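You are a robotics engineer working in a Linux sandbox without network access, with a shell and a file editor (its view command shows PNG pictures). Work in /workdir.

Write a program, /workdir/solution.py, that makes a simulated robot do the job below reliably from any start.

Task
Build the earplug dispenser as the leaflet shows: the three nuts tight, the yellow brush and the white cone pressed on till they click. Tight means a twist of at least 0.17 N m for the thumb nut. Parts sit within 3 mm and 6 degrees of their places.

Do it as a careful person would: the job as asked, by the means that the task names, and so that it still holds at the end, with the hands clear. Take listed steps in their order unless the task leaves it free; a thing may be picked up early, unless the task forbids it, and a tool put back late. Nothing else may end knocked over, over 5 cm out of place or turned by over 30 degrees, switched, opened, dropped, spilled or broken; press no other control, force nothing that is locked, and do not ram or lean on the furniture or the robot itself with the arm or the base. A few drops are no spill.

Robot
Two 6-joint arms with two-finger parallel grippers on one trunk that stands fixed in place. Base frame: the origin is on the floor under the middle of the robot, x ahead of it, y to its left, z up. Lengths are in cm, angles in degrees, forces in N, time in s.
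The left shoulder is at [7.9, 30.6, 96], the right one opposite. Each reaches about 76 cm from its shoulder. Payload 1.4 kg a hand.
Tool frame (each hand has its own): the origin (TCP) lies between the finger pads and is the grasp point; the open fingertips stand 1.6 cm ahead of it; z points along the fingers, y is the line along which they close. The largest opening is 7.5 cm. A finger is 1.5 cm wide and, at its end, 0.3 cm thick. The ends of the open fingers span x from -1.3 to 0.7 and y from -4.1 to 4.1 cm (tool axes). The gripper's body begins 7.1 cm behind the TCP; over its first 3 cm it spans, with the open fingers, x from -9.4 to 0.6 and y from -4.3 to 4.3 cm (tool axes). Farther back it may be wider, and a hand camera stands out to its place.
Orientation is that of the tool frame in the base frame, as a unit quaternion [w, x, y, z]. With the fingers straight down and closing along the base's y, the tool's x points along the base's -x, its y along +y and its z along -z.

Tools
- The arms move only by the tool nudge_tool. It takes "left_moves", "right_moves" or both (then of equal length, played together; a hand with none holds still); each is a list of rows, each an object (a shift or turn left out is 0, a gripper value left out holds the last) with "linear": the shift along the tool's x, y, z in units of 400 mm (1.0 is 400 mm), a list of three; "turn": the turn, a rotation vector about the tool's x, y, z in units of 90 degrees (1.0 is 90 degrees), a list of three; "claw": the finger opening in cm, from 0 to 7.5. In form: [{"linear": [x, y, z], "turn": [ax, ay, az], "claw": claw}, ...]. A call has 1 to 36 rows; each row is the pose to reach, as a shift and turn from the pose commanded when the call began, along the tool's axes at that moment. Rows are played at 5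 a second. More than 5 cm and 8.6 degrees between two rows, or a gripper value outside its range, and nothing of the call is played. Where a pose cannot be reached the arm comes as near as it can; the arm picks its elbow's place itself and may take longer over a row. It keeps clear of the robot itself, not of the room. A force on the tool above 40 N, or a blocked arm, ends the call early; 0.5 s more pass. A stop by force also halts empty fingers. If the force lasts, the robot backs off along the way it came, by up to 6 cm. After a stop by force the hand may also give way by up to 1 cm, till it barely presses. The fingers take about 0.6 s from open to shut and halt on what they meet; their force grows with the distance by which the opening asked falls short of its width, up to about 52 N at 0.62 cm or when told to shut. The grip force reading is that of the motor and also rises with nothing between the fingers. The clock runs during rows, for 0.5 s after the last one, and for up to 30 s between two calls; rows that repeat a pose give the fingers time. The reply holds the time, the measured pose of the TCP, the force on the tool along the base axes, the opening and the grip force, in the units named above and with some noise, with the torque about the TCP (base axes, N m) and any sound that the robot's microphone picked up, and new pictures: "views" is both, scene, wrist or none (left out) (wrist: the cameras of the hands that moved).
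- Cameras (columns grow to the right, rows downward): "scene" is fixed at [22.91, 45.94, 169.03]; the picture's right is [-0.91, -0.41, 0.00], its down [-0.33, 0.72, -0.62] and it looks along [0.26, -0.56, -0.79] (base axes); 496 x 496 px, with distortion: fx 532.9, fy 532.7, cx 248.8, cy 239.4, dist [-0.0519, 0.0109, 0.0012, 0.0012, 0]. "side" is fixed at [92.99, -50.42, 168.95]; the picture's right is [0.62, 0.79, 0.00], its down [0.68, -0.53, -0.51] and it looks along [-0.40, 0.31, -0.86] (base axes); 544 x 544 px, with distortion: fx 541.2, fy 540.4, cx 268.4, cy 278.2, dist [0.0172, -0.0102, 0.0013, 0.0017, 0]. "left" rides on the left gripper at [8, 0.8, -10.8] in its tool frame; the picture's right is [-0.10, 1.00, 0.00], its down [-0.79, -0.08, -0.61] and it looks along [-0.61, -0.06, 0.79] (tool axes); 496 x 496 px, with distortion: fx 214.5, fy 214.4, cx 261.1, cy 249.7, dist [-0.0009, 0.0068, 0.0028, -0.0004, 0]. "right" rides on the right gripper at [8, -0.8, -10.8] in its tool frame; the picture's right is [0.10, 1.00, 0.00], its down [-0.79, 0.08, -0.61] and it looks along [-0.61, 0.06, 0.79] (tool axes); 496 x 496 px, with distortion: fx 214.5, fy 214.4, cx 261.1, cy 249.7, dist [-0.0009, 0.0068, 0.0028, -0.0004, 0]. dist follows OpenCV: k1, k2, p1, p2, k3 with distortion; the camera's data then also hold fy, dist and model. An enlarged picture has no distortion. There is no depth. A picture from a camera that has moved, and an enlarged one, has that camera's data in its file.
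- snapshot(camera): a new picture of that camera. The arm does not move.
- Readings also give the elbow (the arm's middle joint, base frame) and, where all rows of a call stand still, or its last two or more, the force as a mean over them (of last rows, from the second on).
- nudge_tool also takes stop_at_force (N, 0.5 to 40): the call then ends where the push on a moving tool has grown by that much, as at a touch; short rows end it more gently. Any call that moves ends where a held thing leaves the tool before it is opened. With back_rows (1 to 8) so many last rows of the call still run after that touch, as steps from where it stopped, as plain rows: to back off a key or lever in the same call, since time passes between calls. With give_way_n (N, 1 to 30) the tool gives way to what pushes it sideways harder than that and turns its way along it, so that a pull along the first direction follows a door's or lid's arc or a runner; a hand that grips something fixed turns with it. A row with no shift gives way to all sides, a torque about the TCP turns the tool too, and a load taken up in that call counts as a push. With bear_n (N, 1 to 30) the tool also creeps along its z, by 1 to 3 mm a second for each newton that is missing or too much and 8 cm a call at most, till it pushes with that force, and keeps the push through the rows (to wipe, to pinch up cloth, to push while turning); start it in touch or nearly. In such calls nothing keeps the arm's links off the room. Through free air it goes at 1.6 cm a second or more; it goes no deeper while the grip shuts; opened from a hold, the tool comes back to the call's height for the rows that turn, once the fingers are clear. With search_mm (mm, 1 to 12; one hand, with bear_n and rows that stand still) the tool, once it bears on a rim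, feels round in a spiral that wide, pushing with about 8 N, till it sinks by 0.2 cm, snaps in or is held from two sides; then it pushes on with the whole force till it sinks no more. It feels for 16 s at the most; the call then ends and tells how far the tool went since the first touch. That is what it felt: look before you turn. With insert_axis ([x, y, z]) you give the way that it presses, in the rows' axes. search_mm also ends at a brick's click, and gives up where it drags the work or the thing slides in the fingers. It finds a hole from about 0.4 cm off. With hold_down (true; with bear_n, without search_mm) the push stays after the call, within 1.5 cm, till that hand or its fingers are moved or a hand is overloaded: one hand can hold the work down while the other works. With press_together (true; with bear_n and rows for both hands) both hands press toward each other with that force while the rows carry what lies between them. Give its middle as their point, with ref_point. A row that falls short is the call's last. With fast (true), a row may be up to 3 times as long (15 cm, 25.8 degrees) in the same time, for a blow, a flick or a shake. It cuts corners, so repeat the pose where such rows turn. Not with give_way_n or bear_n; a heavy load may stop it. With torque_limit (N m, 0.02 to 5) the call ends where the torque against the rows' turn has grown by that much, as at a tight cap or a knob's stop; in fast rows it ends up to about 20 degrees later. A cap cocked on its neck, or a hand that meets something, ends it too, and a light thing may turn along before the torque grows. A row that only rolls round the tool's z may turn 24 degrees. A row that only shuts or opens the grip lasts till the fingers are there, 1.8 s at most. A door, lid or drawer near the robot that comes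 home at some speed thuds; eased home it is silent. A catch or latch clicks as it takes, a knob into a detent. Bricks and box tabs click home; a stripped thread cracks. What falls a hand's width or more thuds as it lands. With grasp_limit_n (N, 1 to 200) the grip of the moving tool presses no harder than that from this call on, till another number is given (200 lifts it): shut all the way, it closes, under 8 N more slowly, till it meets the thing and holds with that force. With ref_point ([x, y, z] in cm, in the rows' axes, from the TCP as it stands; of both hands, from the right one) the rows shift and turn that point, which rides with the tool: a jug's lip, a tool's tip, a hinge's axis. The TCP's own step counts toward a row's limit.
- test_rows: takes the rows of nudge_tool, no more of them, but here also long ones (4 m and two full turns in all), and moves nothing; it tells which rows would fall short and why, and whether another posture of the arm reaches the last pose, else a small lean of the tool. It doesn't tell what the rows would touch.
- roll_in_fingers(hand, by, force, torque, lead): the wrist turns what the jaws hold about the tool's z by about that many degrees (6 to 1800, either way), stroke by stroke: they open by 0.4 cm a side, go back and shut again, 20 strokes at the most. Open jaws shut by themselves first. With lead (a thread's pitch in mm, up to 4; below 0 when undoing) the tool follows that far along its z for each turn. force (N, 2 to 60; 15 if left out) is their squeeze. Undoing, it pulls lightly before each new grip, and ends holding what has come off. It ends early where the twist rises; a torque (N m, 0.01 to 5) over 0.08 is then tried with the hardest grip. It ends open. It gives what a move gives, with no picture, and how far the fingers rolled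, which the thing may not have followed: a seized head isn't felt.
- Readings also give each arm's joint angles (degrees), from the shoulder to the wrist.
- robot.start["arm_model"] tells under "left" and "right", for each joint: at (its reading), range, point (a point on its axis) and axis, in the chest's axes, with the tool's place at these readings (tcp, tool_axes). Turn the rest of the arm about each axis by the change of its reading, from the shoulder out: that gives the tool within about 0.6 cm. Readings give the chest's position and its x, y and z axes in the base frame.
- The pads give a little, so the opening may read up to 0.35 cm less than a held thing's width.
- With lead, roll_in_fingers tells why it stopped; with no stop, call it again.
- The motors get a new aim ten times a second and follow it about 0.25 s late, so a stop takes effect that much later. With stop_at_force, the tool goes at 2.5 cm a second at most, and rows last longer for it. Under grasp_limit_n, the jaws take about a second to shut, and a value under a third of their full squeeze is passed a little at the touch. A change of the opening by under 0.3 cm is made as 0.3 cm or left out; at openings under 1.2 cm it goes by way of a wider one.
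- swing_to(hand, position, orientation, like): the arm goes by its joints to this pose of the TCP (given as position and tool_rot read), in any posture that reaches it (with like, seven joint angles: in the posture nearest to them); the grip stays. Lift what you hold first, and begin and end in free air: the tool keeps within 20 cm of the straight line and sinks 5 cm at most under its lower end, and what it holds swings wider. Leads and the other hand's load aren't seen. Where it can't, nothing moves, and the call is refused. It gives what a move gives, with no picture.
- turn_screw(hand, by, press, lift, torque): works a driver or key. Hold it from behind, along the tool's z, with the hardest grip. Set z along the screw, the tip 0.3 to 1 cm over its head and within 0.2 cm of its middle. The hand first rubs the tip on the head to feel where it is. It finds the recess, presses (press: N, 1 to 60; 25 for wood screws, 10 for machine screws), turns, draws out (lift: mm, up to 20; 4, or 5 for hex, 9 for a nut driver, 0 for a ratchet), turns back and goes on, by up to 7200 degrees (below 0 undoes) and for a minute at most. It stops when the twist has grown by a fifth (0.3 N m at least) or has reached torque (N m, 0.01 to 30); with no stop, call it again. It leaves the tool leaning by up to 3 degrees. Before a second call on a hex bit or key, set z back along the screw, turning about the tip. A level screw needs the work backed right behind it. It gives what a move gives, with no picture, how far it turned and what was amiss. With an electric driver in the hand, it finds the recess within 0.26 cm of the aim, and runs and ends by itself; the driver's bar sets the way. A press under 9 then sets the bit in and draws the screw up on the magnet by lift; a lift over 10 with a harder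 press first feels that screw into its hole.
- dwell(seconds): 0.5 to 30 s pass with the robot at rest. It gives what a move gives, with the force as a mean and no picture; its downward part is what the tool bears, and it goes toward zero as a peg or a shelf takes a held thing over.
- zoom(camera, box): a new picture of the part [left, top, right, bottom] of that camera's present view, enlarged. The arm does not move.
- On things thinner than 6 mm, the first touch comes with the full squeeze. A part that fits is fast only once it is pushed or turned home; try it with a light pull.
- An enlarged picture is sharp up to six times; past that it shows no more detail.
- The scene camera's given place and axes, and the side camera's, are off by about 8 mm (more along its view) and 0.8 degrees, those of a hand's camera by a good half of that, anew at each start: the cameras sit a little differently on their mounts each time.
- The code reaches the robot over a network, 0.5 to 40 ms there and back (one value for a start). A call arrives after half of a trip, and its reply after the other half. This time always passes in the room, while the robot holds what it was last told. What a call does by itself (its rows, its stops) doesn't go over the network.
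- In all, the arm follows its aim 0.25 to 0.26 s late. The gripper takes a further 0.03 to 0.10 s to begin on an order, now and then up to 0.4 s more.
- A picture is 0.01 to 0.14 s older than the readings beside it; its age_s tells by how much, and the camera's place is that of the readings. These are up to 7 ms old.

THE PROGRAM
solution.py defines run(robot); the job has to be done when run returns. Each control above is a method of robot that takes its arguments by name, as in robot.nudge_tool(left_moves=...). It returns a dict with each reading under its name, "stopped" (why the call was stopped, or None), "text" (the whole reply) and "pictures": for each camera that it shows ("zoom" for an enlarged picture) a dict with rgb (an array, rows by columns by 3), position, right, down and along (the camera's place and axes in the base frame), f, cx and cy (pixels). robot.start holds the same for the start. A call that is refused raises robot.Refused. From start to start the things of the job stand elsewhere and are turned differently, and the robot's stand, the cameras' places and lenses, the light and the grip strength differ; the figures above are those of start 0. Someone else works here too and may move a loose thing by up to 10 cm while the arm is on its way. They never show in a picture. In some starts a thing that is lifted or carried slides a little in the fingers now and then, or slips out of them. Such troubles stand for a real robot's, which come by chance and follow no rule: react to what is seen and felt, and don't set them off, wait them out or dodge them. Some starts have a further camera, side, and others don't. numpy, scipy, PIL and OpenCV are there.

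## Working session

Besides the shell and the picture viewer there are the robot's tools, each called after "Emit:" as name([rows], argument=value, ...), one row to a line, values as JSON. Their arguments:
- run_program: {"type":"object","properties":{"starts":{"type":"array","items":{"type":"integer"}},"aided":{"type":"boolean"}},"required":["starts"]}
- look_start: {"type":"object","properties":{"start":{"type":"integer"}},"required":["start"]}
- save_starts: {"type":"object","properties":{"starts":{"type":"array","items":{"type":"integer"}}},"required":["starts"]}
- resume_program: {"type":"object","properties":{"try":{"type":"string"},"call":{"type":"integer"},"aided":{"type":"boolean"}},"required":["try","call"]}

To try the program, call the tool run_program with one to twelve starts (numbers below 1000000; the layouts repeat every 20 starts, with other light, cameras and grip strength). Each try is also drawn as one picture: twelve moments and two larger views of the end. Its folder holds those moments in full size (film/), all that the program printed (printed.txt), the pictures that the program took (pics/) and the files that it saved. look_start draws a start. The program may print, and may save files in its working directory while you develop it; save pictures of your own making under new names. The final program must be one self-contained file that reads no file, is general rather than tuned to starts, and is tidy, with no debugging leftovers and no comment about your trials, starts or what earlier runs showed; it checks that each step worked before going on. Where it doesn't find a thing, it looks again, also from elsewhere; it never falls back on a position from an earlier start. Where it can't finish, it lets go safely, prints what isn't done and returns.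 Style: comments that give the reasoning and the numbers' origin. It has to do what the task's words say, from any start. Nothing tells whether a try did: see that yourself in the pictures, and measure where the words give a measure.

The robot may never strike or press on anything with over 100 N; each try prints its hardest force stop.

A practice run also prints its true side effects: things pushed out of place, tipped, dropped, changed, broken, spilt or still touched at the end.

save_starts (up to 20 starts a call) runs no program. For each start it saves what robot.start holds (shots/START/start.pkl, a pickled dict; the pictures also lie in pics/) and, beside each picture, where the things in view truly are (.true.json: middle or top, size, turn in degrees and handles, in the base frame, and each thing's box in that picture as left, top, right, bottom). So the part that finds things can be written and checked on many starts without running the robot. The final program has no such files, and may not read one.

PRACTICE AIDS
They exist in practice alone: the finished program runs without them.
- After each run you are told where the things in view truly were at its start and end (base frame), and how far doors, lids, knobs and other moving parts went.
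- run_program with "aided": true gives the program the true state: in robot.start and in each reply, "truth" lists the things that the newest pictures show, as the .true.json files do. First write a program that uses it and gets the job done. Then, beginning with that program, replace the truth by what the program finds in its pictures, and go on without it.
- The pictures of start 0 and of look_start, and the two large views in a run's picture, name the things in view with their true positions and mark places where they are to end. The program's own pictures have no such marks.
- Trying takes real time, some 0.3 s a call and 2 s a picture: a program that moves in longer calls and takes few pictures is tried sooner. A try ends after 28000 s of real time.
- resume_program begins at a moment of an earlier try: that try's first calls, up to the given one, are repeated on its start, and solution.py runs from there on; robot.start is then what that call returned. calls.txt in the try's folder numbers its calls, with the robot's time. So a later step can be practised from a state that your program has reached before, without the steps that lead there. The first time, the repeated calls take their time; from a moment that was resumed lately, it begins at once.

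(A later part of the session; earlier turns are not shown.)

```bash
cd /workdir && cat src/e_find.py src/f_room.py
```

```text
# ---------------------------------------------------------------- finding the board

def find_board(views, bodies):
    """The world frame, as the robot's base frame has it, from the colours of the board and its big parts."""
    xs, ys = np.arange(*BOARD_X, 0.5) + 0.25, np.arange(*BOARD_Y, 0.5) + 0.25
    cells = np.stack(np.meshgrid(xs, ys, 0.3), -1)[:, :, 0]
    plan = np.zeros(cells.shape, np.float32) + COLOURS["board"]
    for body in bodies:
        if body.name in COLOURS:
            plan[body.distance(cells.reshape(-1, 3)).reshape(cells.shape[:2]) < 0.15] = COLOURS[body.name]

    def features(rgb):
        r, g, b = np.log(cv2.GaussianBlur(rgb.astype(np.float32), (0, 0), 2) + 10).transpose(2, 0, 1)
        return np.dstack([g / 2, r - g, g - b])

    plane = np.stack(np.meshgrid(np.arange(5, 100, 0.5), np.arange(-85, 85, 0.5), BOARD_HEIGHT), -1)[:, :, 0]
    found = []
    for yaw in range(-15, 16, 3):
        turned = pose(R=rot(UP * yaw))
        scores = sum(maximum_filter(cv2.matchTemplate(features(sample(v.rgb, v.project(apply(turned, plane))[0])),
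                                                      features(plan), cv2.TM_CCOEFF_NORMED), 3).clip(0) ** 2 for v in views)
        row, column = np.unravel_index(scores.argmax(), scores.shape)
        found.append((scores.max(), turned @ pose(plane[row, column] - (xs[0], ys[0], 0))))
    return max(found, key=lambda pair: pair[0])


# ---------------------------------------------------------------- finding loose parts
# Very many poses are scored at once against all views: by edges where the part would have
# them, and by its colour. The best are shaken, scored again and at last fitted.

_heights = np.linspace(-1, 1, 160)
SIGHTS = np.array([heading(137.508 * k) * np.sqrt(1 - z * z) + UP * z for k, z in enumerate(_heights)], np.float32)
LIKELY, CERTAIN = 0.28, 0.42  # scores; shadows and stray edges seldom reach the first
NEAR_BOARD, IN_REACH = ((-24.5, 16), (-48, 48)), ((-24.5, 20), (-56, 56))  # ranges of x and y that are searched


@lru_cache(None)
def templates(kind):
    """About the part's middle: points and tangents of its edges as seen along each of SIGHTS; points inside it.

    Half of the points run the way most edges do and half across, so that a pair of lines can't pass for a part."""
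    rng, count, edges = np.random.default_rng(0), 24 if kind.size < 3 else 48, []
    for sight in SIGHTS:
        rows = seen_edges(kind.middle + 40 * sight, Part(kind, np.eye(4)))
        rows = rows[np.abs(rows[:, 1] @ sight) < 0.94]  # an edge seen end on has no steady direction
        runs = unit(np.cross(rows[:, 1], sight))
        along = np.abs(runs @ np.linalg.eigh(runs.T @ runs)[1][:, -1]) > 0.75
        edges.append(np.concatenate([half[np.linspace(0, len(half) - 1, count).astype(int)]
                                     for half in (rows[along], rows[~along])]))
    edges = np.array(edges)
    inner = rng.uniform(kind.shape.points.min(0), kind.shape.points.max(0), (2000, 3))
    inner = spaced(inner[kind.shape.distance(inner) < -0.1], 12)
    return [a.astype(np.float32) for a in (edges[:, :, 0] - kind.middle, edges[:, :, 1], inner - kind.middle)]


def tints(rgb):
    """Brightness, redness and yellowness, as logarithms."""
    r, g, b = np.moveaxis(np.log(rgb + np.float32(6)), -1, 0)
    return np.stack([g, r - g, g - b], -1)


def lookup(image, pixels, *layer):
    return image[(*layer, pixels[..., 1].astype(int).clip(0, image.shape[-2] - 1),
                  pixels[..., 0].astype(int).clip(0, image.shape[-1] - 1))]


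def wood_tint(view):
    """The board's tint in a wide view. Colours are reckoned against it, which takes out the light and the camera."""
    pixels = view.project(np.array(list(product((-18.5, -16, -13.5, -11.5, 9.5), range(-36, 37, 2), [0]))))[0]
    u, v = pixels[view.inside(pixels)].astype(int).T
    return np.median(tints(view.rgb[v, u] if len(u) else np.array([COLOURS["board"]])), 0).astype(np.float32)


def likeness(tint, kind):
    """From 0 to 1: how well each tint suits a kind."""
    beyond = np.maximum(kind.colour[:, 0] - tint, tint - kind.colour[:, 1]).clip(0) / np.float32([0.25, 0.08, 0.15])
    return np.exp(-(beyond ** 2).sum(-1))


class Scan:
    """A view made ready for the search: its tints, what the hand leaves open, and the edges that nothing known accounts for."""

    def __init__(self, view, distance, wood, known):
        self.view, self.scale = view, view.f / distance  # pixels for a cm
        self.tint = tints(cv2.resize(view.rgb, None, fx=0.5, fy=0.5, interpolation=cv2.INTER_AREA)) - wood
        self.open = np.zeros(view.size[::-1] // 8, np.uint8)
        self.open[2:-2, 2:-2] = 1
        for body in view.camera.blockers:
            for solid in body.shape.solids:
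                pixels, depth = view.project(apply(body.T, solid.table[:, 0]))
                if (depth > 1).any():
                    cv2.fillConvexPoly(self.open, cv2.convexHull((pixels[depth > 1] / 8).astype(np.int32)), 0)
        # Parts stand on the pegs, whose edges then lie too near their own.
        _, pixels, normals, depth = map(np.concatenate, zip(*[
            drawn(view, body.T, seen_edges(view.camera.T[:3, 3], body, known))
            for body in known if body.shape is not PEGS]))
        run = normals[:, ::-1] * (1, -1) * (0.3 * view.f / depth)[:, None]
        strokes = ((np.stack([pixels - run, pixels + run], 1) + 0.5) / 2).astype(np.int32)
        for k, layer in enumerate(view.sharp_edges):
            cv2.polylines(layer, strokes[(direction_bins(normals) - k + 1) % 8 < 3], False, 0, 2)


class Hunt:
    """The search for one kind of part in some scans, on the ground or on a deck so many cm above it."""

    def __init__(self, kind, scans, known, deck):
        self.kind, self.scans, self.known, self.deck = kind, scans, known, deck
        self.colour = {scan: likeness(scan.tint, kind) for scan in scans}

    def resting(self, places, rotations):
        """The places, raised or lowered till the part touches the ground."""
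        corners = (self.kind.corners - self.kind.middle) @ rotations.transpose(0, 2, 1)
        return np.c_[places[:, :2], self.deck + (ground(corners + places[:, None]) - corners[..., 2]).max(1)]

    def evidence(self, places, rotations, slack):
        """From 0 to 1: how well edges, which may be off by slack cm, and how well colour bear each pose out."""
        points, tangents, inner = templates(self.kind)
        sums = np.zeros((4, len(places)))
        for scan in self.scans:
            view, back = scan.view, inv(scan.view.camera.T)
            seen = np.flatnonzero(lookup(scan.open, view.project(places)[0] / 8))
            if not len(seen):
                continue
            f, centre = np.float32(view.f), (view.centre + 0.5).astype(np.float32)
            shrink = 2 * int(np.clip(round(slack * scan.scale / 1.7), 1, 8))
            p = apply(back, places[seen]).astype(np.float32)[:, None]
            R = (back[:3, :3] @ rotations[seen]).astype(np.float32)
            sight = ((p @ R)[:, 0] @ SIGHTS.T).argmin(1)
            R = np.ascontiguousarray(R.transpose(0, 2, 1))
            X, t, Y = points[sight] @ R + p, tangents[sight] @ R, inner @ R + p
            X = X[..., :2] / X[..., 2:]
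            run = t[..., :2] - X * t[..., 2:]
            bins = (np.arctan2(run[..., 0], -run[..., 1]) * np.float32(8 / np.pi) + np.float32(8.5)).astype(int) & 7
            weight = np.minimum(f / 15 / norm(p[:, 0], axis=1), 1.5) ** 2
            found = lookup(view.response(shrink), (centre + f * X) / shrink, bins)
            sums[:2, seen] += weight * found.reshape(len(seen), 2, -1).mean(2).T / 255
            sums[2, seen] += weight * lookup(self.colour[scan], (centre + f * Y[..., :2] / Y[..., 2:]) / 2).mean(1)
            sums[3, seen] += weight
        along, across = sums[:2] / (sums[3] + 0.25)
        return 2 * along * across / (along + across + 1e-9), np.minimum(0.3 + 1.2 * sums[2] / (sums[3] + 1e-9), 1)

    def guesses(self, cells, step):
        """Batches of poses in which the part could lie, wherever the scans show edges and its colour."""
        kind, blurred = self.kind, {}
        for scan in self.scans:
            blurred[scan] = (cv2.blur(scan.view.response(4).max(0), (int(kind.size * scan.scale / 1.7) | 1,) * 2) > 6,
                             cv2.blur(self.colour[scan], (int(kind.radius * scan.scale / 1.7) | 1,) * 2))
        leans = [t for t in (12, 30, 70) if t < 20 or kind.size < 2]
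        for tilt in (*kind.rests, *leans):
            count = max(1, int(2 * np.pi * kind.size * np.sin(np.radians(tilt)) / (1.6 * step)))
            yaws = np.arange(0, 180 if kind.flips and tilt == 90 else 360, 360 / count)
            rotations = np.array([rot(tilt * heading(yaw)) @ rot(UP * spin)
                                  for yaw in yaws for spin in range(0, kind.spins or 1, 8 if kind.keyed else 20)])
            spots = cells
            if tilt in leans:  # it can only lean on the board's edge
                spots = cells[within(cells, BOARD_X, BOARD_Y, kind.size) & ~within(cells, BOARD_X, BOARD_Y)]
            lowest = ((kind.corners - kind.middle) @ rotations[0, 2]).min()
            spots = spots + UP * (ground(spots) + self.deck - lowest)[:, None]
            sums = np.zeros((3, len(spots)))
            for scan, (busy, colour) in blurred.items():
                pixels = scan.view.project(spots)[0]
                sums += lookup(scan.open, pixels / 8) * np.array(
                    [lookup(busy, pixels / 4), lookup(colour, pixels / 2), np.ones(len(spots))])
            spots = spots[(sums[0] > 0.45 * sums[2]) & (sums[1] > 0.25 * sums[2])]
            for body in self.known:
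                if body.shape is not PEGS:
                    spots = spots[body.distance(spots) > 0.25]
            for some in np.array_split(spots, len(spots) * len(rotations) // 3000 + 1):
                batch = np.tile(rotations, (len(some), 1, 1))
                yield tilt, self.resting(np.repeat(some, len(rotations), 0), batch), batch

    def shaken(self, rows, step, leaning):
        """Places, rotations and scores of the best poses near some guesses."""
        kind, rng = self.kind, np.random.default_rng(0)
        places, rotations = rows[:, 1:4], rows[:, 4:].reshape(-1, 3, 3)
        for shake in step * np.array([0.8, 0.6, 0.45, 0.3, 0.2, 0.15]):
            noise = (rng.normal(size=(len(rows), 150, 6)) * shake * (np.arange(150) > 0)[:, None]).reshape(-1, 6)
            noise[:, 3:5] *= 1 if leaning else 0.1
            rotations = Rotation.from_rotvec(noise[:, 3:] / kind.size).as_matrix() @ np.repeat(rotations, 150, 0)
            places = np.repeat(places, 150, 0) + 0.7 * noise[:, :3]
            floor = self.resting(places, rotations)[:, 2]
            places[:, 2] = places[:, 2].clip(floor - 0.2, floor + (1 if kind is RING else 0.25))
            scores = np.multiply(*self.evidence(places, rotations, max(0.7 * shake, 0.08)))
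            if leaning:
                corners = (kind.corners - kind.middle) @ rotations.transpose(0, 2, 1) + places[:, None]
                scores *= within(corners, BOARD_X, BOARD_Y, 0.3).any(1)
            keep = scores.reshape(-1, 150).argmax(1) + 150 * np.arange(len(rows))
            places, rotations = places[keep], rotations[keep]
        return zip(places, rotations, scores[keep])

    def best(self, cells, count):
        """The likeliest parts over these cells of the table, with their scores."""
        kind, tops = self.kind, {}
        step = 0.2 + 0.07 * kind.size
        for tilt, places, rotations in self.guesses(cells, step):
            rows = np.c_[np.multiply(*self.evidence(places, rotations, 0.7 * step)), places, rotations.reshape(-1, 9)]
            rows, tops[tilt] = np.vstack([rows, *tops.get(tilt, [])]), []
            while len(rows) and len(tops[tilt]) < 2 * count:
                tops[tilt].append(rows[rows[:, 0].argmax()].copy())
                # A second guess close by is kept, as the first may have gone for the part's shadow.
                gaps = norm(rows[:, None, 1:4] - np.array(tops[tilt])[:, 1:4], axis=2)
                rows = rows[(gaps.min(1) > 1.2 * step) & ((gaps < 1.5 * kind.size).sum(1) < 2)]
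        found = [guess for tilt, rows in tops.items() if rows
                 for guess in self.shaken(np.array(rows), step, tilt not in kind.rests)]
        found.sort(key=lambda guess: -guess[2])
        return [self.rate(Part(kind, pose(p - R @ kind.middle, R))) for p, R, score in found[:5 * count] if score > 0.08]

    def rate(self, part):
        """Fit a part to the views. Gives its score and the part."""
        pairs = [(scan.view, part) for scan in self.scans if lookup(scan.open, scan.view.project(part.middle)[0] / 8)]
        near = [body for body in self.known if body.distance(part.middle[None])[0] < 3]
        spread = unspun(doubt((0.15, 0.15, 0.08), 4 / part.kind.size), part)
        share = fit(pairs, Free([part], spread, pose(part.middle)), near, (3, 2, 2))
        edges, colour = self.evidence(part.middle[None], part.T[None, :3, :3], 0.08)
        part.info = (share, edges[0], colour[0], len(pairs))
        return np.sqrt(share * edges[0]) * colour[0], part


def overlap(a, b):
    return (norm(a.middle - b.middle) < max(1.3, 1.5 * min(a.kind.radius, b.kind.radius))
            or any(y.distance(apply(x.T, templates(x.kind)[2] + x.kind.middle)).min() < -0.1 for x, y in ((a, b), (b, a))))


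def distinct(offers):
    """Scores and parts, best first, without those that overlap a better one."""
    kept = []
    for score, part in sorted(offers, key=lambda offer: -offer[0]):
        if not any(overlap(part, other) for _, other in kept):
            kept.append((score, part))
    return kept


def find_parts(kinds, scans, known, near=np.zeros(3), radius=np.inf, deck=0.0, region=IN_REACH):
    """Scores and parts of these kinds, best first. What is certain is known in the hunt for the next kind."""
    offers = []
    for kind in kinds:
        step = 0.2 + 0.07 * kind.size
        cells = np.stack(np.meshgrid(*[np.arange(*bounds, step) for bounds in region], 0), -1).reshape(-1, 3)
        hunt = Hunt(kind, scans, known + [part for score, part in offers if score > CERTAIN], deck)
        offers = distinct(offers + hunt.best(cells[norm(cells[:, :2] - near[:2], axis=1) < radius], len(kind.places) + 3))
    return offers


# ---------------------------------------------------------------- room for the hand
# Everything stands on the table and is reached from above, so a map of heights tells all:
# a hand that is above it is free, and so is its way straight up.

CELL = 0.125
CORNER = np.array([-32.0, -64.0])
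MARGINS = (0.13, 0.38, 1.0)  # kept sideways: the fingers keep one, the rest of the hand the next
CRUISE = 9.0  # long moves pass over the tallest loose part, wherever someone may have put it


@lru_cache(3)
def bare_heights(back):
    cells = np.stack(np.meshgrid(np.arange(512), np.arange(1024), indexing="ij"), -1) * CELL + CORNER
    x, y = cells[..., 0], cells[..., 1]
    heights = np.where(x < -25.5, -12, ground(cells))
    # Behind the board leans the leaflet; beside it lie other people's things.
    behind = back + np.where(np.abs(y) < 26, 16.0, 21.0)
    return np.maximum(heights, np.where(x > behind, (3 * (x - behind)).clip(0, 30), -12)).astype(np.float32)


@lru_cache(None)
def skin(shape):
    """Points all over a shape, nowhere farther apart than the smaller margin."""
    points = [shape.points]
    for solid in shape.solids:
        low, high = solid.table[:, 0].min(0), solid.table[:, 0].max(0)
        grid = np.stack(np.meshgrid(*[np.linspace(a, b, int((b - a) / 0.16) + 2) for a, b in zip(low, high)]), -1)
        grid = grid.reshape(-1, 3)
        points.append(grid[np.abs(solid.distance(grid) + 0.1) < 0.12])
    return np.concatenate(points)


@lru_cache(None)
def finger_points(closed, opened):
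    """Points along the edges of the room that the fingers sweep between two openings."""
    # At each z: the x of the slanted edge, and how far the inner and the outer face stand back.
    table = np.array([(-6.6, -9.3, 0.35, 2.5), (-5.3, -9.3, 0.35, 2.5), (-4, -6, 0.27, 2.0), (-0.87, -2.9, 0.07, 0.7),
                      (0.18, -1.95, 0, 0.53), (1.6, -0.65, 0, 0.32)])
    levels = np.r_[np.arange(1.6, -1, -0.4), np.arange(-1.4, -6.7, -0.65)]
    back, inner, outer = [np.interp(levels, table[:, 0], column) for column in table.T[1:]]
    inner, outer = inner + closed / 2, outer + opened / 2
    return np.concatenate([np.c_[0.52 + a * (back - 0.52), side * (inner + b * (outer - inner)), levels] for side in (-1, 1)
                           for a, b in ((0, 0), (0, 0.5), (0, 1), (0.5, 1), (1, 1), (1, 0.5), (1, 0))])


# The rail, the gripper's barrel, the block on it and the camera's bar.
BODY_POINTS = np.array(
    [*product(np.linspace(-9.4, 0.6, 7), np.linspace(-4.3, 4.3, 6), [-7.1]),
     *product((-9.4, 0.6), np.linspace(-4.3, 4.3, 6), [-9.0]),
     *[3.1 * heading(a) + (-4.4, 0, z) for a in range(0, 360, 45) for z in np.arange(-10.5, -21, -2)],
     *product([-9.2], (-1.2, 1.2), (-10.5, -12)),
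     *product(np.arange(0, 8, 1.5), [0], [-11.7])])
# The camera is a drum behind its lens. It hangs under the fingers and so limits how flat they can lie.
CAMERA_POINTS = {side: apply(camera_seat(side), [heading(a) - UP * z for a in (90, *range(180, 361, 30)) for z in (0, 2.55)])
                 for side in SHOULDERS}
# The wrist's motor stands out from the last joint, and does not turn with it.
MOTOR_POINTS = np.array([(x, *r * heading(a)[:2]) for x, r in ((-4, 3.3), (-6.8, 3.3), (-9.6, 3.3), (-9.6, 1.3))
                         for a in range(0, 360, 36)])
SIGHT_LINE = np.linspace((8, 0, -10.8), PAD, 30)[:26]  # from the camera nearly to the pads


class Relief:
    """The heights of all that stands on the table (but for one part), spread sideways by each of the margins."""

    def __init__(self, bodies, without):
        # A part that is seen far back shows that the table is free up to there.
        heights = bare_heights(max(int(without.middle[0]) - 12, 0) if without else 0).copy()
        for body in bodies:
            if body.shape is not BOARD and body is not without:
                points = apply(body.T, skin(body.shape))
                np.maximum.at(heights, self.cells(points), points[:, 2])
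        self.maps = [cv2.dilate(heights, cv2.getStructuringElement(cv2.MORPH_ELLIPSE, (int(2 * margin / CELL) + 1,) * 2))
                     for margin in MARGINS]

    @staticmethod
    def cells(points):
        return tuple(((points[..., k] - np.float32(CORNER[k])) / CELL + 0.5).astype(np.int32).clip(0, size - 1)
                     for k, size in enumerate((512, 1024)))

    def depth(self, frames, points, margin=2):
        """By how much each of the frames must rise for these points of it to be free."""
        depths = []
        for some in np.array_split(frames.astype(np.float32), len(frames) // 1000 + 1):
            placed = (some[:, :3, :3] @ points.T.astype(np.float32) + some[:, :3, 3:]).transpose(0, 2, 1)
            depths.append((self.maps[margin][self.cells(placed)] - placed[..., 2]).max(1))
        return np.concatenate(depths)

    def body_depth(self, arm, hands, margin=2):
        """The same for all of a hand but its fingers, and for its wrist."""
        unrolled = Rotation.from_rotvec(-arm.solve(hands)[0][:, 5:] * UP, degrees=True).as_matrix()
        return np.maximum(self.depth(hands, np.r_[BODY_POINTS, CAMERA_POINTS[arm.side]], margin),
                          self.depth(hands @ poses(WRIST, unrolled), MOTOR_POINTS))

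    def fits(self, arm, hands, width, gap, margin):
        """Which of the hands, opened by a gap, have 1.5 mm of air under them.

        The pads need no wide margin on their inside, where the part and what it stands on are."""
        return np.maximum(self.depth(hands, finger_points(width + 0.5 * margin, width + gap), margin),
                          self.body_depth(arm, hands, margin + 1)) < -0.15

    def route(self, arm, goal, opening):
        """Joint angles from where the arm is to a goal: up, over all that is in the way, round the trunk, and down."""
        ends = difference(forward(goal), forward(arm.angles))
        count = int(norm(ends[:3]) + norm(goal - arm.angles) / 5) + 3
        hands = arm.shoulder @ np.array([forward(q) for q in np.linspace(arm.angles, goal, count)])
        points = [finger_points(*sorted((round(arm.opening, 1), round(opening, 1)))), CAMERA_POINTS[arm.side]]
        if arm.held:
            points.append(apply(arm.grip, arm.held.shape.points))
        points = np.concatenate(points)
        rise = np.maximum(self.depth(hands, points), self.body_depth(arm, hands)) + 1.5
        if norm(ends[:2]) > 6 or norm(ends[3:]) > 20:
            rise = np.maximum(rise, CRUISE - (hands[:, 2, :3] @ points.T).min(1) - hands[:, 2, 3])
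        apart = np.abs(np.subtract.outer(np.arange(count), np.arange(count)))
        rise = (rise - 0.6 * (apart - 1).clip(0)).max(1).clip(0)
        way = np.array([moved(hands[0], UP * h) for h in np.arange(0, rise[0], 1.5)]
                       + [moved(hand, UP * h) for hand, h in zip(hands, rise)]
                       + [moved(hands[-1], UP * h) for h in np.arange(0, rise[-1], 1.5)[::-1]])
        for _ in range(3):
            way[:, 0, 3] += (1.5 - trunk_clearance(arm, way)).clip(0)
        return arm.solve(way)[0].clip(LOW, HIGH)
```

```bash
cd /workdir && cat src/g_plan.py
```

```text
# ---------------------------------------------------------------- planning grasps
# The jaws always close across a part's axis. A grasp has to suit both the place where the part
# lies and the place where it goes; where none does, the part is set down on the board between
# two grasps, which also hands it from one arm to the other. Costs are plain numbers: about 1
# for something that is a little awkward.

REGRASP = 4.0
CONTACTS = [(PAD, 0.0), (np.array([0.15, 0, 1.25]), 0.6), (np.array([-0.3, 0, 1.25]), 0.6)]
ROOMS = [(1.6, 1, 0.0), (0.8, 1, 0.5), (0.4, 0, 2.5)]  # how much wider than a part the jaws open, margin, cost
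SPUN = np.array([pose(R=rot(UP * spin)) for spin in range(0, 360, 5)])


@lru_cache(None)
def grasps(kind):
    """Poses of the tool in a part's frame, and the cost of each."""
    points, found = np.r_[finger_points(kind.width + 0.6, kind.width + 0.7), BODY_POINTS, CAMERA_POINTS["right"]], []
    tilts = np.r_[-30:83:4] if kind.keyed else np.unique(np.r_[-180:180:4, 46:76:2, 49:60])  # far off, each degree counts
    across = pose(R=rot(UP * 90))  # the only way to take the card
    spins = SPUN[:kind.spins // 5] if kind.keyed and kind is not CARD else [across]
    # A wall is taken where it crosses the fingers, which is farther back the flatter they lie.
    contacts = CONTACTS + [(np.array([0.15, 0, z]), 0.6) for z in (0.5, 0.0) if kind is TUBE]
    for tilt, (contact, cost), height, offset in product(tilts, contacts, kind.heights, {kind.offset, -kind.offset}):
        R = attitude(0, tilt)
        grasp = pose((0, offset, height) - R @ contact, R)
        if kind.shape.distance(apply(across @ grasp, points)).min() > 0.08:
            cost += 0.3 * kind.heights.index(height) + 1.5 * (height > kind.height + 0.05)  # held by the pads' corners only
            found += [(spin @ grasp, cost) for spin in spins]
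    return tuple(map(np.array, zip(*found)))


def aliases(kind, T):
    """The poses in which a part stands as it does at T."""
    same = SPUN[::kind.spins // 5] if kind.keyed else SPUN
    if kind.flips:
        same = np.r_[same, same @ pose(UP * kind.height, rot((180, 0, 0)))]
    return T @ same


def raised(T, height):
    return pose(UP * height) @ T


def trunk_clearance(arm, hands):
    """How far each hand is from where the robot refuses to go. Balls, box and post were fitted to test_rows' answers."""
    balls = np.array([(0, 0, 0, 6), (9, 0, -11, 4), (-4.4, 4, -8, 6), (-4.4, -4, -8, 6), (-4.4, 0, -16.6, 6)])
    placed = pose(SHOULDERS[arm.side]) @ inv(arm.shoulder) @ hands @ np.c_[balls[:, :3], np.ones(len(balls))].T
    x, y, z = placed[..., 0, :], np.abs(placed[..., 1, :]), placed[..., 2, :]
    trunk, post = norm(np.array([x - 14, y - 40, z - 88]).clip(0), axis=0), np.hypot(x - 6, y - 30) - 3
    return (np.minimum(trunk, post) - balls[:, 3]).min(-1)


def strain(arm, hands, short=0.0):
    """The cost of reaching each hand: a stretched arm lands less exactly, and joints need some play left.

    It is infinite where the arm falls short by more than so many cm."""
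    q, beyond = arm.solve(hands)
    left, clearance = np.minimum(q - LOW, HIGH - q).min(-1), trunk_clearance(arm, hands)
    cost = (((beyond + 7.3) / 5).clip(0) ** 2 + (1.7 * beyond + 2.7).clip(0) ** 2 + ((15 - left) / 12).clip(0) ** 2
            + ((5 - clearance) / 2).clip(0) ** 2 + (q[..., 4] / 75) ** 2 + (q[..., 5] / 150) ** 2)
    return np.where((beyond < short) & (left > 2) & (clearance > 1.5), cost, np.inf)


def crowding(arm, hands, relief):
    """The cost of passing closely over things."""
    return np.interp(relief.body_depth(arm, hands), (-2, -0.4, -0.15), (0, 1, 2.5))


def hold_costs(arm, kind, options, relief, lift):
    """For each grasp and each of these poses: the cost of holding a part there and of lifting it."""
    hands = options @ grasps(kind)[0][:, None]
    cost = np.full(hands.shape[:2], np.inf)
    some = hands[..., 2, 2] < 0.1
    cost[some] = strain(arm, hands[some])
    some = np.isfinite(cost)
    cost[some] += np.where(relief.depth(hands[some], CAMERA_POINTS[arm.side], 1) < 0, 0, np.inf)  # the camera rules out most
    some = np.isfinite(cost)
    hands = hands[some]
    cramped = np.full(len(hands), np.inf)
    for gap, margin, price in ROOMS:
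        rest = np.isinf(cramped)
        cramped[rest] = np.where(relief.fits(arm, hands[rest], kind.width, gap, margin), price, np.inf)
    cost[some] = (np.maximum(cost[some], strain(arm, raised(hands, lift), 0.35)) + cramped + crowding(arm, hands, relief)
                  + 2.5 * relief.depth(raised(hands, lift - 2.5), SIGHT_LINE, 0).clip(0, 1))
    return cost


def holds(arm, kind, options, relief, lift=4.0, extra=0.0):
    """For each grasp: the least cost of holding a part at one of these poses, and that pose."""
    cost = hold_costs(arm, kind, options, relief, lift) + extra
    return cost.min(1), options[cost.argmin(1)]


def resting_places(kind, relief, count):
    """Poses on free parts of the board in which a part can be set down."""
    clear = kind.size + 0.6
    cells = np.array([(x, y, 0.0) for x in range(-18, 10) for y in range(-36, 37)])
    cells = cells[within(cells, BOARD_X, BOARD_Y, -clear)]
    disc = np.array([r * heading(a) for r in np.linspace(0, clear, 6) for a in range(0, 360, 15)])
    cells = cells[relief.depth(poses(cells, np.eye(3)), disc) < 0.05]
    return spaced(cells, count) if len(cells) else []


def easy_place(arm, start, relief):
    """The pose in which to set the held part down for another try: upright on the board, or else where it was taken."""
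    kind = arm.held.kind
    spots = [] if kind is CARD else resting_places(kind, relief, 20)
    options = np.concatenate([[start]] + [aliases(kind, pose(spot)) for spot in spots])
    hands = options @ inv(arm.taken)
    cost = strain(arm, hands) + crowding(arm, hands, relief) + (np.arange(len(hands)) == 0)
    return options[np.where(relief.fits(arm, hands, kind.width, 0.8, 1), cost, np.inf).argmin()]


def picks(arm, part, relief):
    """As holds, where a part lies. A small one may be taken with sloping jaws, which right it as they close."""
    kind, options = part.kind, aliases(part.kind, part.T)
    cost, starts = holds(arm, kind, options, relief)
    if cost.min() > 2 and kind.size < 2.6 and not kind.keyed:
        for slope in (-7, 7, -14, 14, -21, 21):
            over = max(kind.heights) + kind.width / 2 * np.tan(np.radians(abs(slope))) - kind.height  # the upper pad
            lean = pose(UP * (kind.heights[0] - max(over - 0.05, 0)), rot((0, slope, 0))) @ pose(-UP * kind.heights[0])
            other, leaning = holds(arm, kind, options @ lean, relief, extra=(slope / 9) ** 2)
            better = other < cost
            cost[better], starts[better] = other[better], leaning[better]
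    return cost, starts


class Leg:
    """One carry: an arm takes a part with the grasp that is best for the pick and for what lies ahead."""

    def __init__(self, arm, part, pick, ahead):
        self.arm, self.part, self.ahead = arm, part, ahead
        k = (pick[0] + ahead[0]).argmin()
        self.cost, self.grasp = pick[0][k] + ahead[0][k], grasps(part.kind)[0][k]
        self.start, self.goal, self.last = pick[1][k], ahead[1][k].copy(), ahead[2][k]


def plan(bench, parts, place, spoilt=()):
    """The first leg of the cheapest way to bring one of these like parts to its place on the base."""
    kind, relief, place = parts[0].kind, bench.relief(), bench.base.T @ pose(place)
    tools, base = grasps(kind)
    for tool in spoilt:  # a grasp like one that went wrong costs more
        base = base + 1.5 * np.exp(-(norm(tools[:, :3, 2] - tool[:3, 2], axis=1) / 0.2) ** 2)
    goals = np.concatenate([aliases(kind, raised(place, h)) for h in np.unique(np.linspace(0, kind.fall, 4))])
    # For each arm and grasp: the cost of all that is still to do, where the leg ends and whether it is the last.
    ahead = {}
    for arm in bench.arms:
        cost, ends = holds(arm, kind, goals, relief, kind.entry + 1.5, 0.4 * ((goals @ (*kind.middle, 1))[:, 2]
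                                                                             - apply(place, kind.middle)[2]))
        if kind in (BRUSH, CONE):  # the steeper the fingers, the less a hard push bends the wrist
            cost += 3 * (1 + tools[:, 2, 2])
        ahead[arm] = (2 * cost + base, ends, np.ones(len(base), bool))
    ways = [(arm, part, picks(arm, part, room)) for part in parts for room in [bench.relief(part)] for arm in bench.arms]
    stops = []
    for regrasps in range(4):
        best = min((Leg(arm, part, pick, ahead[arm]) for arm, part, pick in ways), key=lambda leg: leg.cost)
        least = min(rest.min() for rest, _, _ in ahead.values()) + min(pick[0].min() for _, _, pick in ways)
        if best.cost <= least + REGRASP * (2 * regrasps + 1) or regrasps == 3:
            return best
        if regrasps < 2:  # upright places first; lying ones only where those don't help
            room = bench.relief(best.part if len(parts) == 1 else None)
            for tilt in kind.rests[1:] if regrasps else [0]:
                yaws = range(0, 180 if kind.flips else 360, 30) if tilt else range(0, kind.spins if kind.keyed else 1, 45)
                for spot, yaw in product(resting_places(kind, room, 12 if tilt or kind.keyed else 20), yaws):
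                    R = rot(UP * yaw) @ rot((0, tilt, 0))
                    T = pose(spot - UP * (kind.corners @ R[2]).min(), R)
                    stops.append({arm: holds(arm, kind, aliases(kind, T), room) for arm in bench.arms})
        values = [REGRASP + min((stop[arm][0] + ahead[arm][0]).min() for arm in bench.arms) for stop in stops]
        for (stop, value), arm in product(zip(stops, values), bench.arms):
            rest, ends, last = ahead[arm]
            total = stop[arm][0] + base + value
            better = total < rest
            rest[better], ends[better], last[better] = total[better], stop[arm][1][better], False


def widest_sweep(arm, T, relief):
    """The worth and the hands of the longest easy stroke that turns a nut at T clockwise."""
    tools, base = grasps(NUT)
    options = (T @ SPUN)[::-1]
    costs, hands = hold_costs(arm, NUT, options, relief, 1.5), options @ tools[:, None]
    some = np.isfinite(costs)
    costs[some] += np.where((relief.body_depth(arm, hands[some]) > -0.8) | (strain(arm, hands[some]) > 2), np.inf, 0)
    # The fingertips cover the nut's head and no more, which keeps them off the collar beside it.
    costs[np.abs(tools[:, 2] @ (0.5, 0, 1.6, 1) - 0.75) > 0.12] = np.inf
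    costs = np.tile(costs, 2)
    best = (-np.inf, None)
    for tool, price, row in zip(tools, base, costs):
        for run in np.split(np.arange(len(row)), np.flatnonzero(np.diff(row < 4)) + 1):
            worth = (1 - row[run] / 6).sum() * (1 - price / 3)
            if worth > best[0]:
                best = (worth, options[run[1:-1] % len(options)] @ tool)
    return best
```

```bash
cd /workdir && cat src/h_look.py
```

```text
# ---------------------------------------------------------------- the bench: what is where

PARKED = {"left": np.array([30.0, -15, 15, 75, 0, 0]), "right": np.array([-30.0, -15, 15, 75, 0, 0])}


def parked(arm):
    return norm(arm.angles - PARKED[arm.side]) < 12


class Bench:
    """The two arms and all that is known to stand on the table."""

    def __init__(self, robot):
        self.robot = robot
        self.fixed = [Body(name, shape, np.eye(4)) for name, shape in (("board", BOARD), ("holders", HOLDERS), ("pegs", PEGS))]
        self.base = Body("base", BASE, np.eye(4))
        self.loose, self.built = [Part(kind, pose(place)) for kind, place in LAID.items()], [self.base]
        for _ in range(3):
            pictures = [robot.zoom(camera=name, box=[0, 0, *whole["rgb"].shape[1::-1]])["pictures"]["zoom"]
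                        for name, whole in robot.start["pictures"].items()]
            match, world = find_board([View(picture, Camera(camera_pose(picture))) for picture in pictures], self.bodies)
            if match > 0.3:  # one clear view of the board gives twice that
                break
            back = [{"linear": [0, 0, -0.12]}]  # from higher up the hands' cameras see more
            robot.nudge_tool(left_moves=back, right_moves=back)
        else:
            raise Trouble("the board is not to be seen")
        self.sure = True  # whether the last look found its landmarks
        self.arms = [Arm(robot, side, inv(world)) for side in ("right", "left")]

    @property
    def bodies(self):
        return self.fixed + self.built + self.loose

    def relief(self, without=None):
        return Relief(self.bodies, without)

    def place_base(self, T):
        """Take the base, and with it all that is built, to stand at T."""
        Free(self.built, np.eye(6)).move(difference(T, self.base.T))

    def travel(self, arm, goal, opening=None):
        """Take an arm to a hand's pose or to joint angles, with the other arm out of its way."""
        for other in self.arms:
            if other is not arm and np.shape(goal) == (4, 4) and not parked(other):
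                self.travel(other, PARKED[other.side])
        if np.shape(goal) == (4, 4):
            goal = arm.solve(goal)[0].clip(LOW, HIGH)
        path = self.relief(arm.held).route(arm, goal, arm.opening if opening is None else opening)
        rows = paced(path, 3.0 if arm.held else 4.0)
        # The fingers keep their opening till they have risen clear of what they stood beside.
        claws = [opening if k >= min(6, len(rows) // 2) else None for k in range(len(rows) + 3)]
        return arm.follow(rows, claws, clear=True)

    def viewpoint(self, arm, target, distance, slant, skew, lead):
        """The hand's pose from which its camera sees a target, lead degrees off the picture's middle, clear of the fingers.

        The view slants from the vertical as asked: more where the arm would be stretched, less where it would be cramped."""
        x, y, _ = target - arm.shoulder[:3, 3]
        azimuth, tilts, seat = np.degrees(np.arctan2(y, x)) + skew, np.arange(slant % 3 - 15, 78, 3), arm.seat
        sights = np.array([attitude(azimuth, tilt) for tilt in tilts])
        R = sights @ rot((0, angle(seat[:3, 2], UP) - lead, 0))
        hands = poses(target - distance * sights[:, :, 2] - R @ seat[:3, 3], R)
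        q, beyond = arm.solve(hands)
        lack = (beyond + 2.5).clip(0) + (3 - trunk_clearance(arm, hands)).clip(0) + 0.2 * norm(q - q.clip(LOW, HIGH), axis=1)
        return hands[(100 * lack + np.abs(tilts - slant)).argmin()]

    def seat_camera(self, arm):
        """Learn how the camera sits on its hand from its view of the fingers, against the bright table."""
        foot = arm.shoulder[:3, 3] * (1, 1, 0)
        out = (-13, -22 if arm.side == "right" else 22, 0) - foot
        self.travel(arm, self.viewpoint(arm, foot + min(norm(out), 41) * unit(out), 28, 25, 0, 0), 7)
        views = []
        for opening in (7, 4, 0.8):
            arm.claw(opening)
            blockers = [Body("fingers", fingers(arm.opening), np.eye(4)), Body("palm", PALM, np.eye(4))]
            views.append(arm.picture(Camera(arm.seat, blockers), 120, 170, 280))
        free = Free([view.camera for view in views], arm.spread[SEAT, SEAT])
        locate([(view, view.camera.blockers[0]) for view in views], free, [], 0.6)
        arm.learn(np.eye(36)[SEAT], free)

    def look(self, arm, spots=(), tiles=(), marks=None, drift=0.0):
        """Take a whole picture and enlarged ones, and learn from the landmarks in them where the camera is.

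        The base lies loose on the board. With drift (cm) it may have slid, and takes its share of what the fit finds."""
        camera, rates = arm.camera(), arm.camera_rates()
        marks = self.built if drift else marks or self.fixed + self.built
        others = list(dict.fromkeys(self.bodies + marks))
        slides = drift * np.eye(6)[:, [0, 1, 5]] * (1, 1, 7)
        sways = -slides
        sways[:3, 2] = np.radians(np.cross(sways[3:, 2], camera.T[:3, 3] - self.base.T[:3, 3]))
        free = Free([camera, *camera.blockers] + [arm.held] * bool(arm.held),
                    rates @ arm.spread @ rates.T + sways @ sways.T + doubt(0.01, 0.02))
        views = [arm.picture(camera, 0, 0, 496)]
        first = locate(list(product(views, marks)), free, others, 0.55, tries=2)
        views += [arm.close_up(camera, points) for points in spots] + [arm.picture(camera, *tile) for tile in tiles]
        share = fit(list(product(views, marks)), free, others, (6, 4, 2, 2))
        note("look", arm.side, first, share, free.surprise, difference(free.T, free.start), views=views, bodies=others)
        self.sure = share > 0.25 + 0.002 * free.surprise ** 2
        if self.sure:
            arm.learn(rates, free)
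            slid = slides @ sways.T @ free.stiffness @ difference(free.T, free.start)
            self.place_base(moved(self.base.T, slid[:3], slid[3:]))
        free.move(difference(arm.hand @ arm.seat, free.T))
        if drift and not self.sure:
            raise Trouble("the base is not where it was seen")
        return views


# ---------------------------------------------------------------- looking for parts

SURVEY = {"right": [((-11, -34, 0), -10), ((-11, -12, 0), 15), ((-10, 10, 0), -15)],
          "left": [((-10, 12, 0), 15), ((-11, 32, 0), 15), ((-10, 38, 0), -25)]}
TILES = [(left, top, 176) for top in (0, 140) for left in (0, 160, 320)]
SCATTERED = [LID, NUT, SHORT, BRUSH, CONE, LONG, TUBE]  # the easiest to tell come first


class Searching(Bench):
    """Keeping the list of loose parts complete."""

    def lookout(self, arm, points, options, but=None):
        """The cost and the hand's pose of the best view of some points. Earlier options of viewpoint are preferred."""
        hands = np.array([self.viewpoint(arm, points.mean(0), *option) for option in product(*options)])
        relief = self.relief()
        free = np.maximum(relief.depth(hands, finger_points(0, 7.5)), relief.body_depth(arm, hands)) < -2
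        hidden = [np.any([body.hides(points + 0.2 * UP, eye) for body in self.bodies if body is not but], 0).mean()
                  for eye in (hands @ arm.seat)[:, :3, 3]]
        cost = strain(arm, hands).clip(0, 50) + np.linspace(0, 1.8, len(hands)) + 5 * np.array(hidden) + 100 * ~free
        return cost.min(), hands[cost.argmin()]

    def scan(self, arm, hand, target, spots=(), tiles=()):
        self.travel(arm, hand, 7)
        views = self.look(arm, spots, tiles, self.fixed + self.built + [part for part in self.loose if part.kind.keyed])
        return Scan(stitched(views[1:]), 0.9 * norm(views[0].camera.T[:3, 3] - target), wood_tint(views[0]), self.bodies)

    def around(self, point, radius):
        """Scans of a round patch from two sides."""
        ring, scans = point + radius * np.array([heading(a) for a in range(0, 360, 45)]), []
        for skews in ((-25, -8), (25, 8)):
            options = ((23 + radius, 30 + radius), (30, 41, 52), skews, [10 + radius])
            ways = [(*self.lookout(arm, np.array([point + UP]), options), arm) for arm in self.arms]
            _, hand, arm = min(ways, key=lambda way: way[0] + norm(way[2].hand[:3, 3] - point) / 30)
            scans.append(self.scan(arm, hand, point, [np.r_[ring, [point + min(radius, 5) * UP]]]))
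        return scans

    def missing(self, kind):
        return len(kind.places) - sum(part.kind is kind for part in self.loose + self.built[1:])

    def accept(self, offers, least):
        for score, part in distinct(offers):
            if score > least and self.missing(part.kind) and not any(overlap(part, other) for other in self.loose):
                note("found", part.name, score, part.middle, angle(part.T[:3, 2], UP))
                self.loose.append(part)

    def gather(self, offers):
        """Take missing parts from among these scores and parts. Doubtful ones get a closer look first."""
        checked = []
        for score, part in offers:
            if 0.7 * LIKELY < score < CERTAIN and self.missing(part.kind):
                rivals = sorted([s for s, other in checked if other.kind is part.kind and other not in self.loose])
                if len(rivals) < self.missing(part.kind) or score > 0.75 * rivals[-self.missing(part.kind)]:
                    scans = self.around(part.middle, part.kind.size + 2)
                    was = score, part.middle
                    score, part = (find_parts([part.kind], scans, self.bodies, part.middle, 2.5) + [(0, part)])[0]
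                    note("closer", part.name, *was, score, part.middle, angle(part.T[:3, 2], UP), views=[scans[-1].view], bodies=[part])
            checked.append((score, part))
            self.accept(checked, CERTAIN)
        self.accept(checked, LIKELY)

    def survey(self, kinds, region, askew=0):
        """Look over the whole table for parts of these kinds, with the views turned by some degrees."""
        scans = [self.scan(arm, self.viewpoint(arm, np.array(target), 40, 32, skew + askew, 25), target, tiles=TILES)
                 for arm in self.arms for target, skew in SURVEY[arm.side]]
        offers = find_parts(kinds, scans, self.bodies, region=region)
        scans.clear()
        self.gather(offers)

    def seek(self, part):
        """Look for a part round the place where it was last seen: on the table, then on what is built."""
        self.loose.remove(part)
        near, wanted = np.r_[part.middle[:2], 0], self.missing(part.kind)
        scans = self.around(near, 14)
        self.gather(find_parts([part.kind], scans, self.bodies, near, 14))
        for plate in self.built[:0:-1]:
            if plate.kind in DECKS and self.missing(part.kind) == wanted:
                self.accept(find_parts([part.kind], scans, self.bodies, plate.middle, 7, DECKS[plate.kind]), LIKELY)

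    def seek_base(self):
        """Find the base anew, wherever on the board it has been pushed."""
        options = ((34, 40), (30, 41), (0, -20, 20), [15])
        _, hand, arm = min(((*self.lookout(arm, self.base.T[None, :3, 3], options), arm) for arm in self.arms),
                           key=lambda way: way[0])
        self.travel(arm, hand, 7)
        views = self.look(arm, marks=self.fixed)
        results = [(0.4, self.base.T)]
        for x, y, yaw in product(range(-9, 10, 3), range(-9, 10, 3), (-20, 0, 20)):
            self.place_base(moved(results[0][1], (x, y, 0), UP * yaw))
            free = Free(self.built, doubt((1.2, 1.2, 0.001), (0.001, 0.001, 8)))
            results.append((locate(list(product(views, self.built)), free, self.built, tries=1), self.base.T))
        self.place_base(max(results, key=lambda result: result[0])[1])
        note("base", difference(self.base.T, np.eye(4)), views=views, bodies=self.bodies)
```

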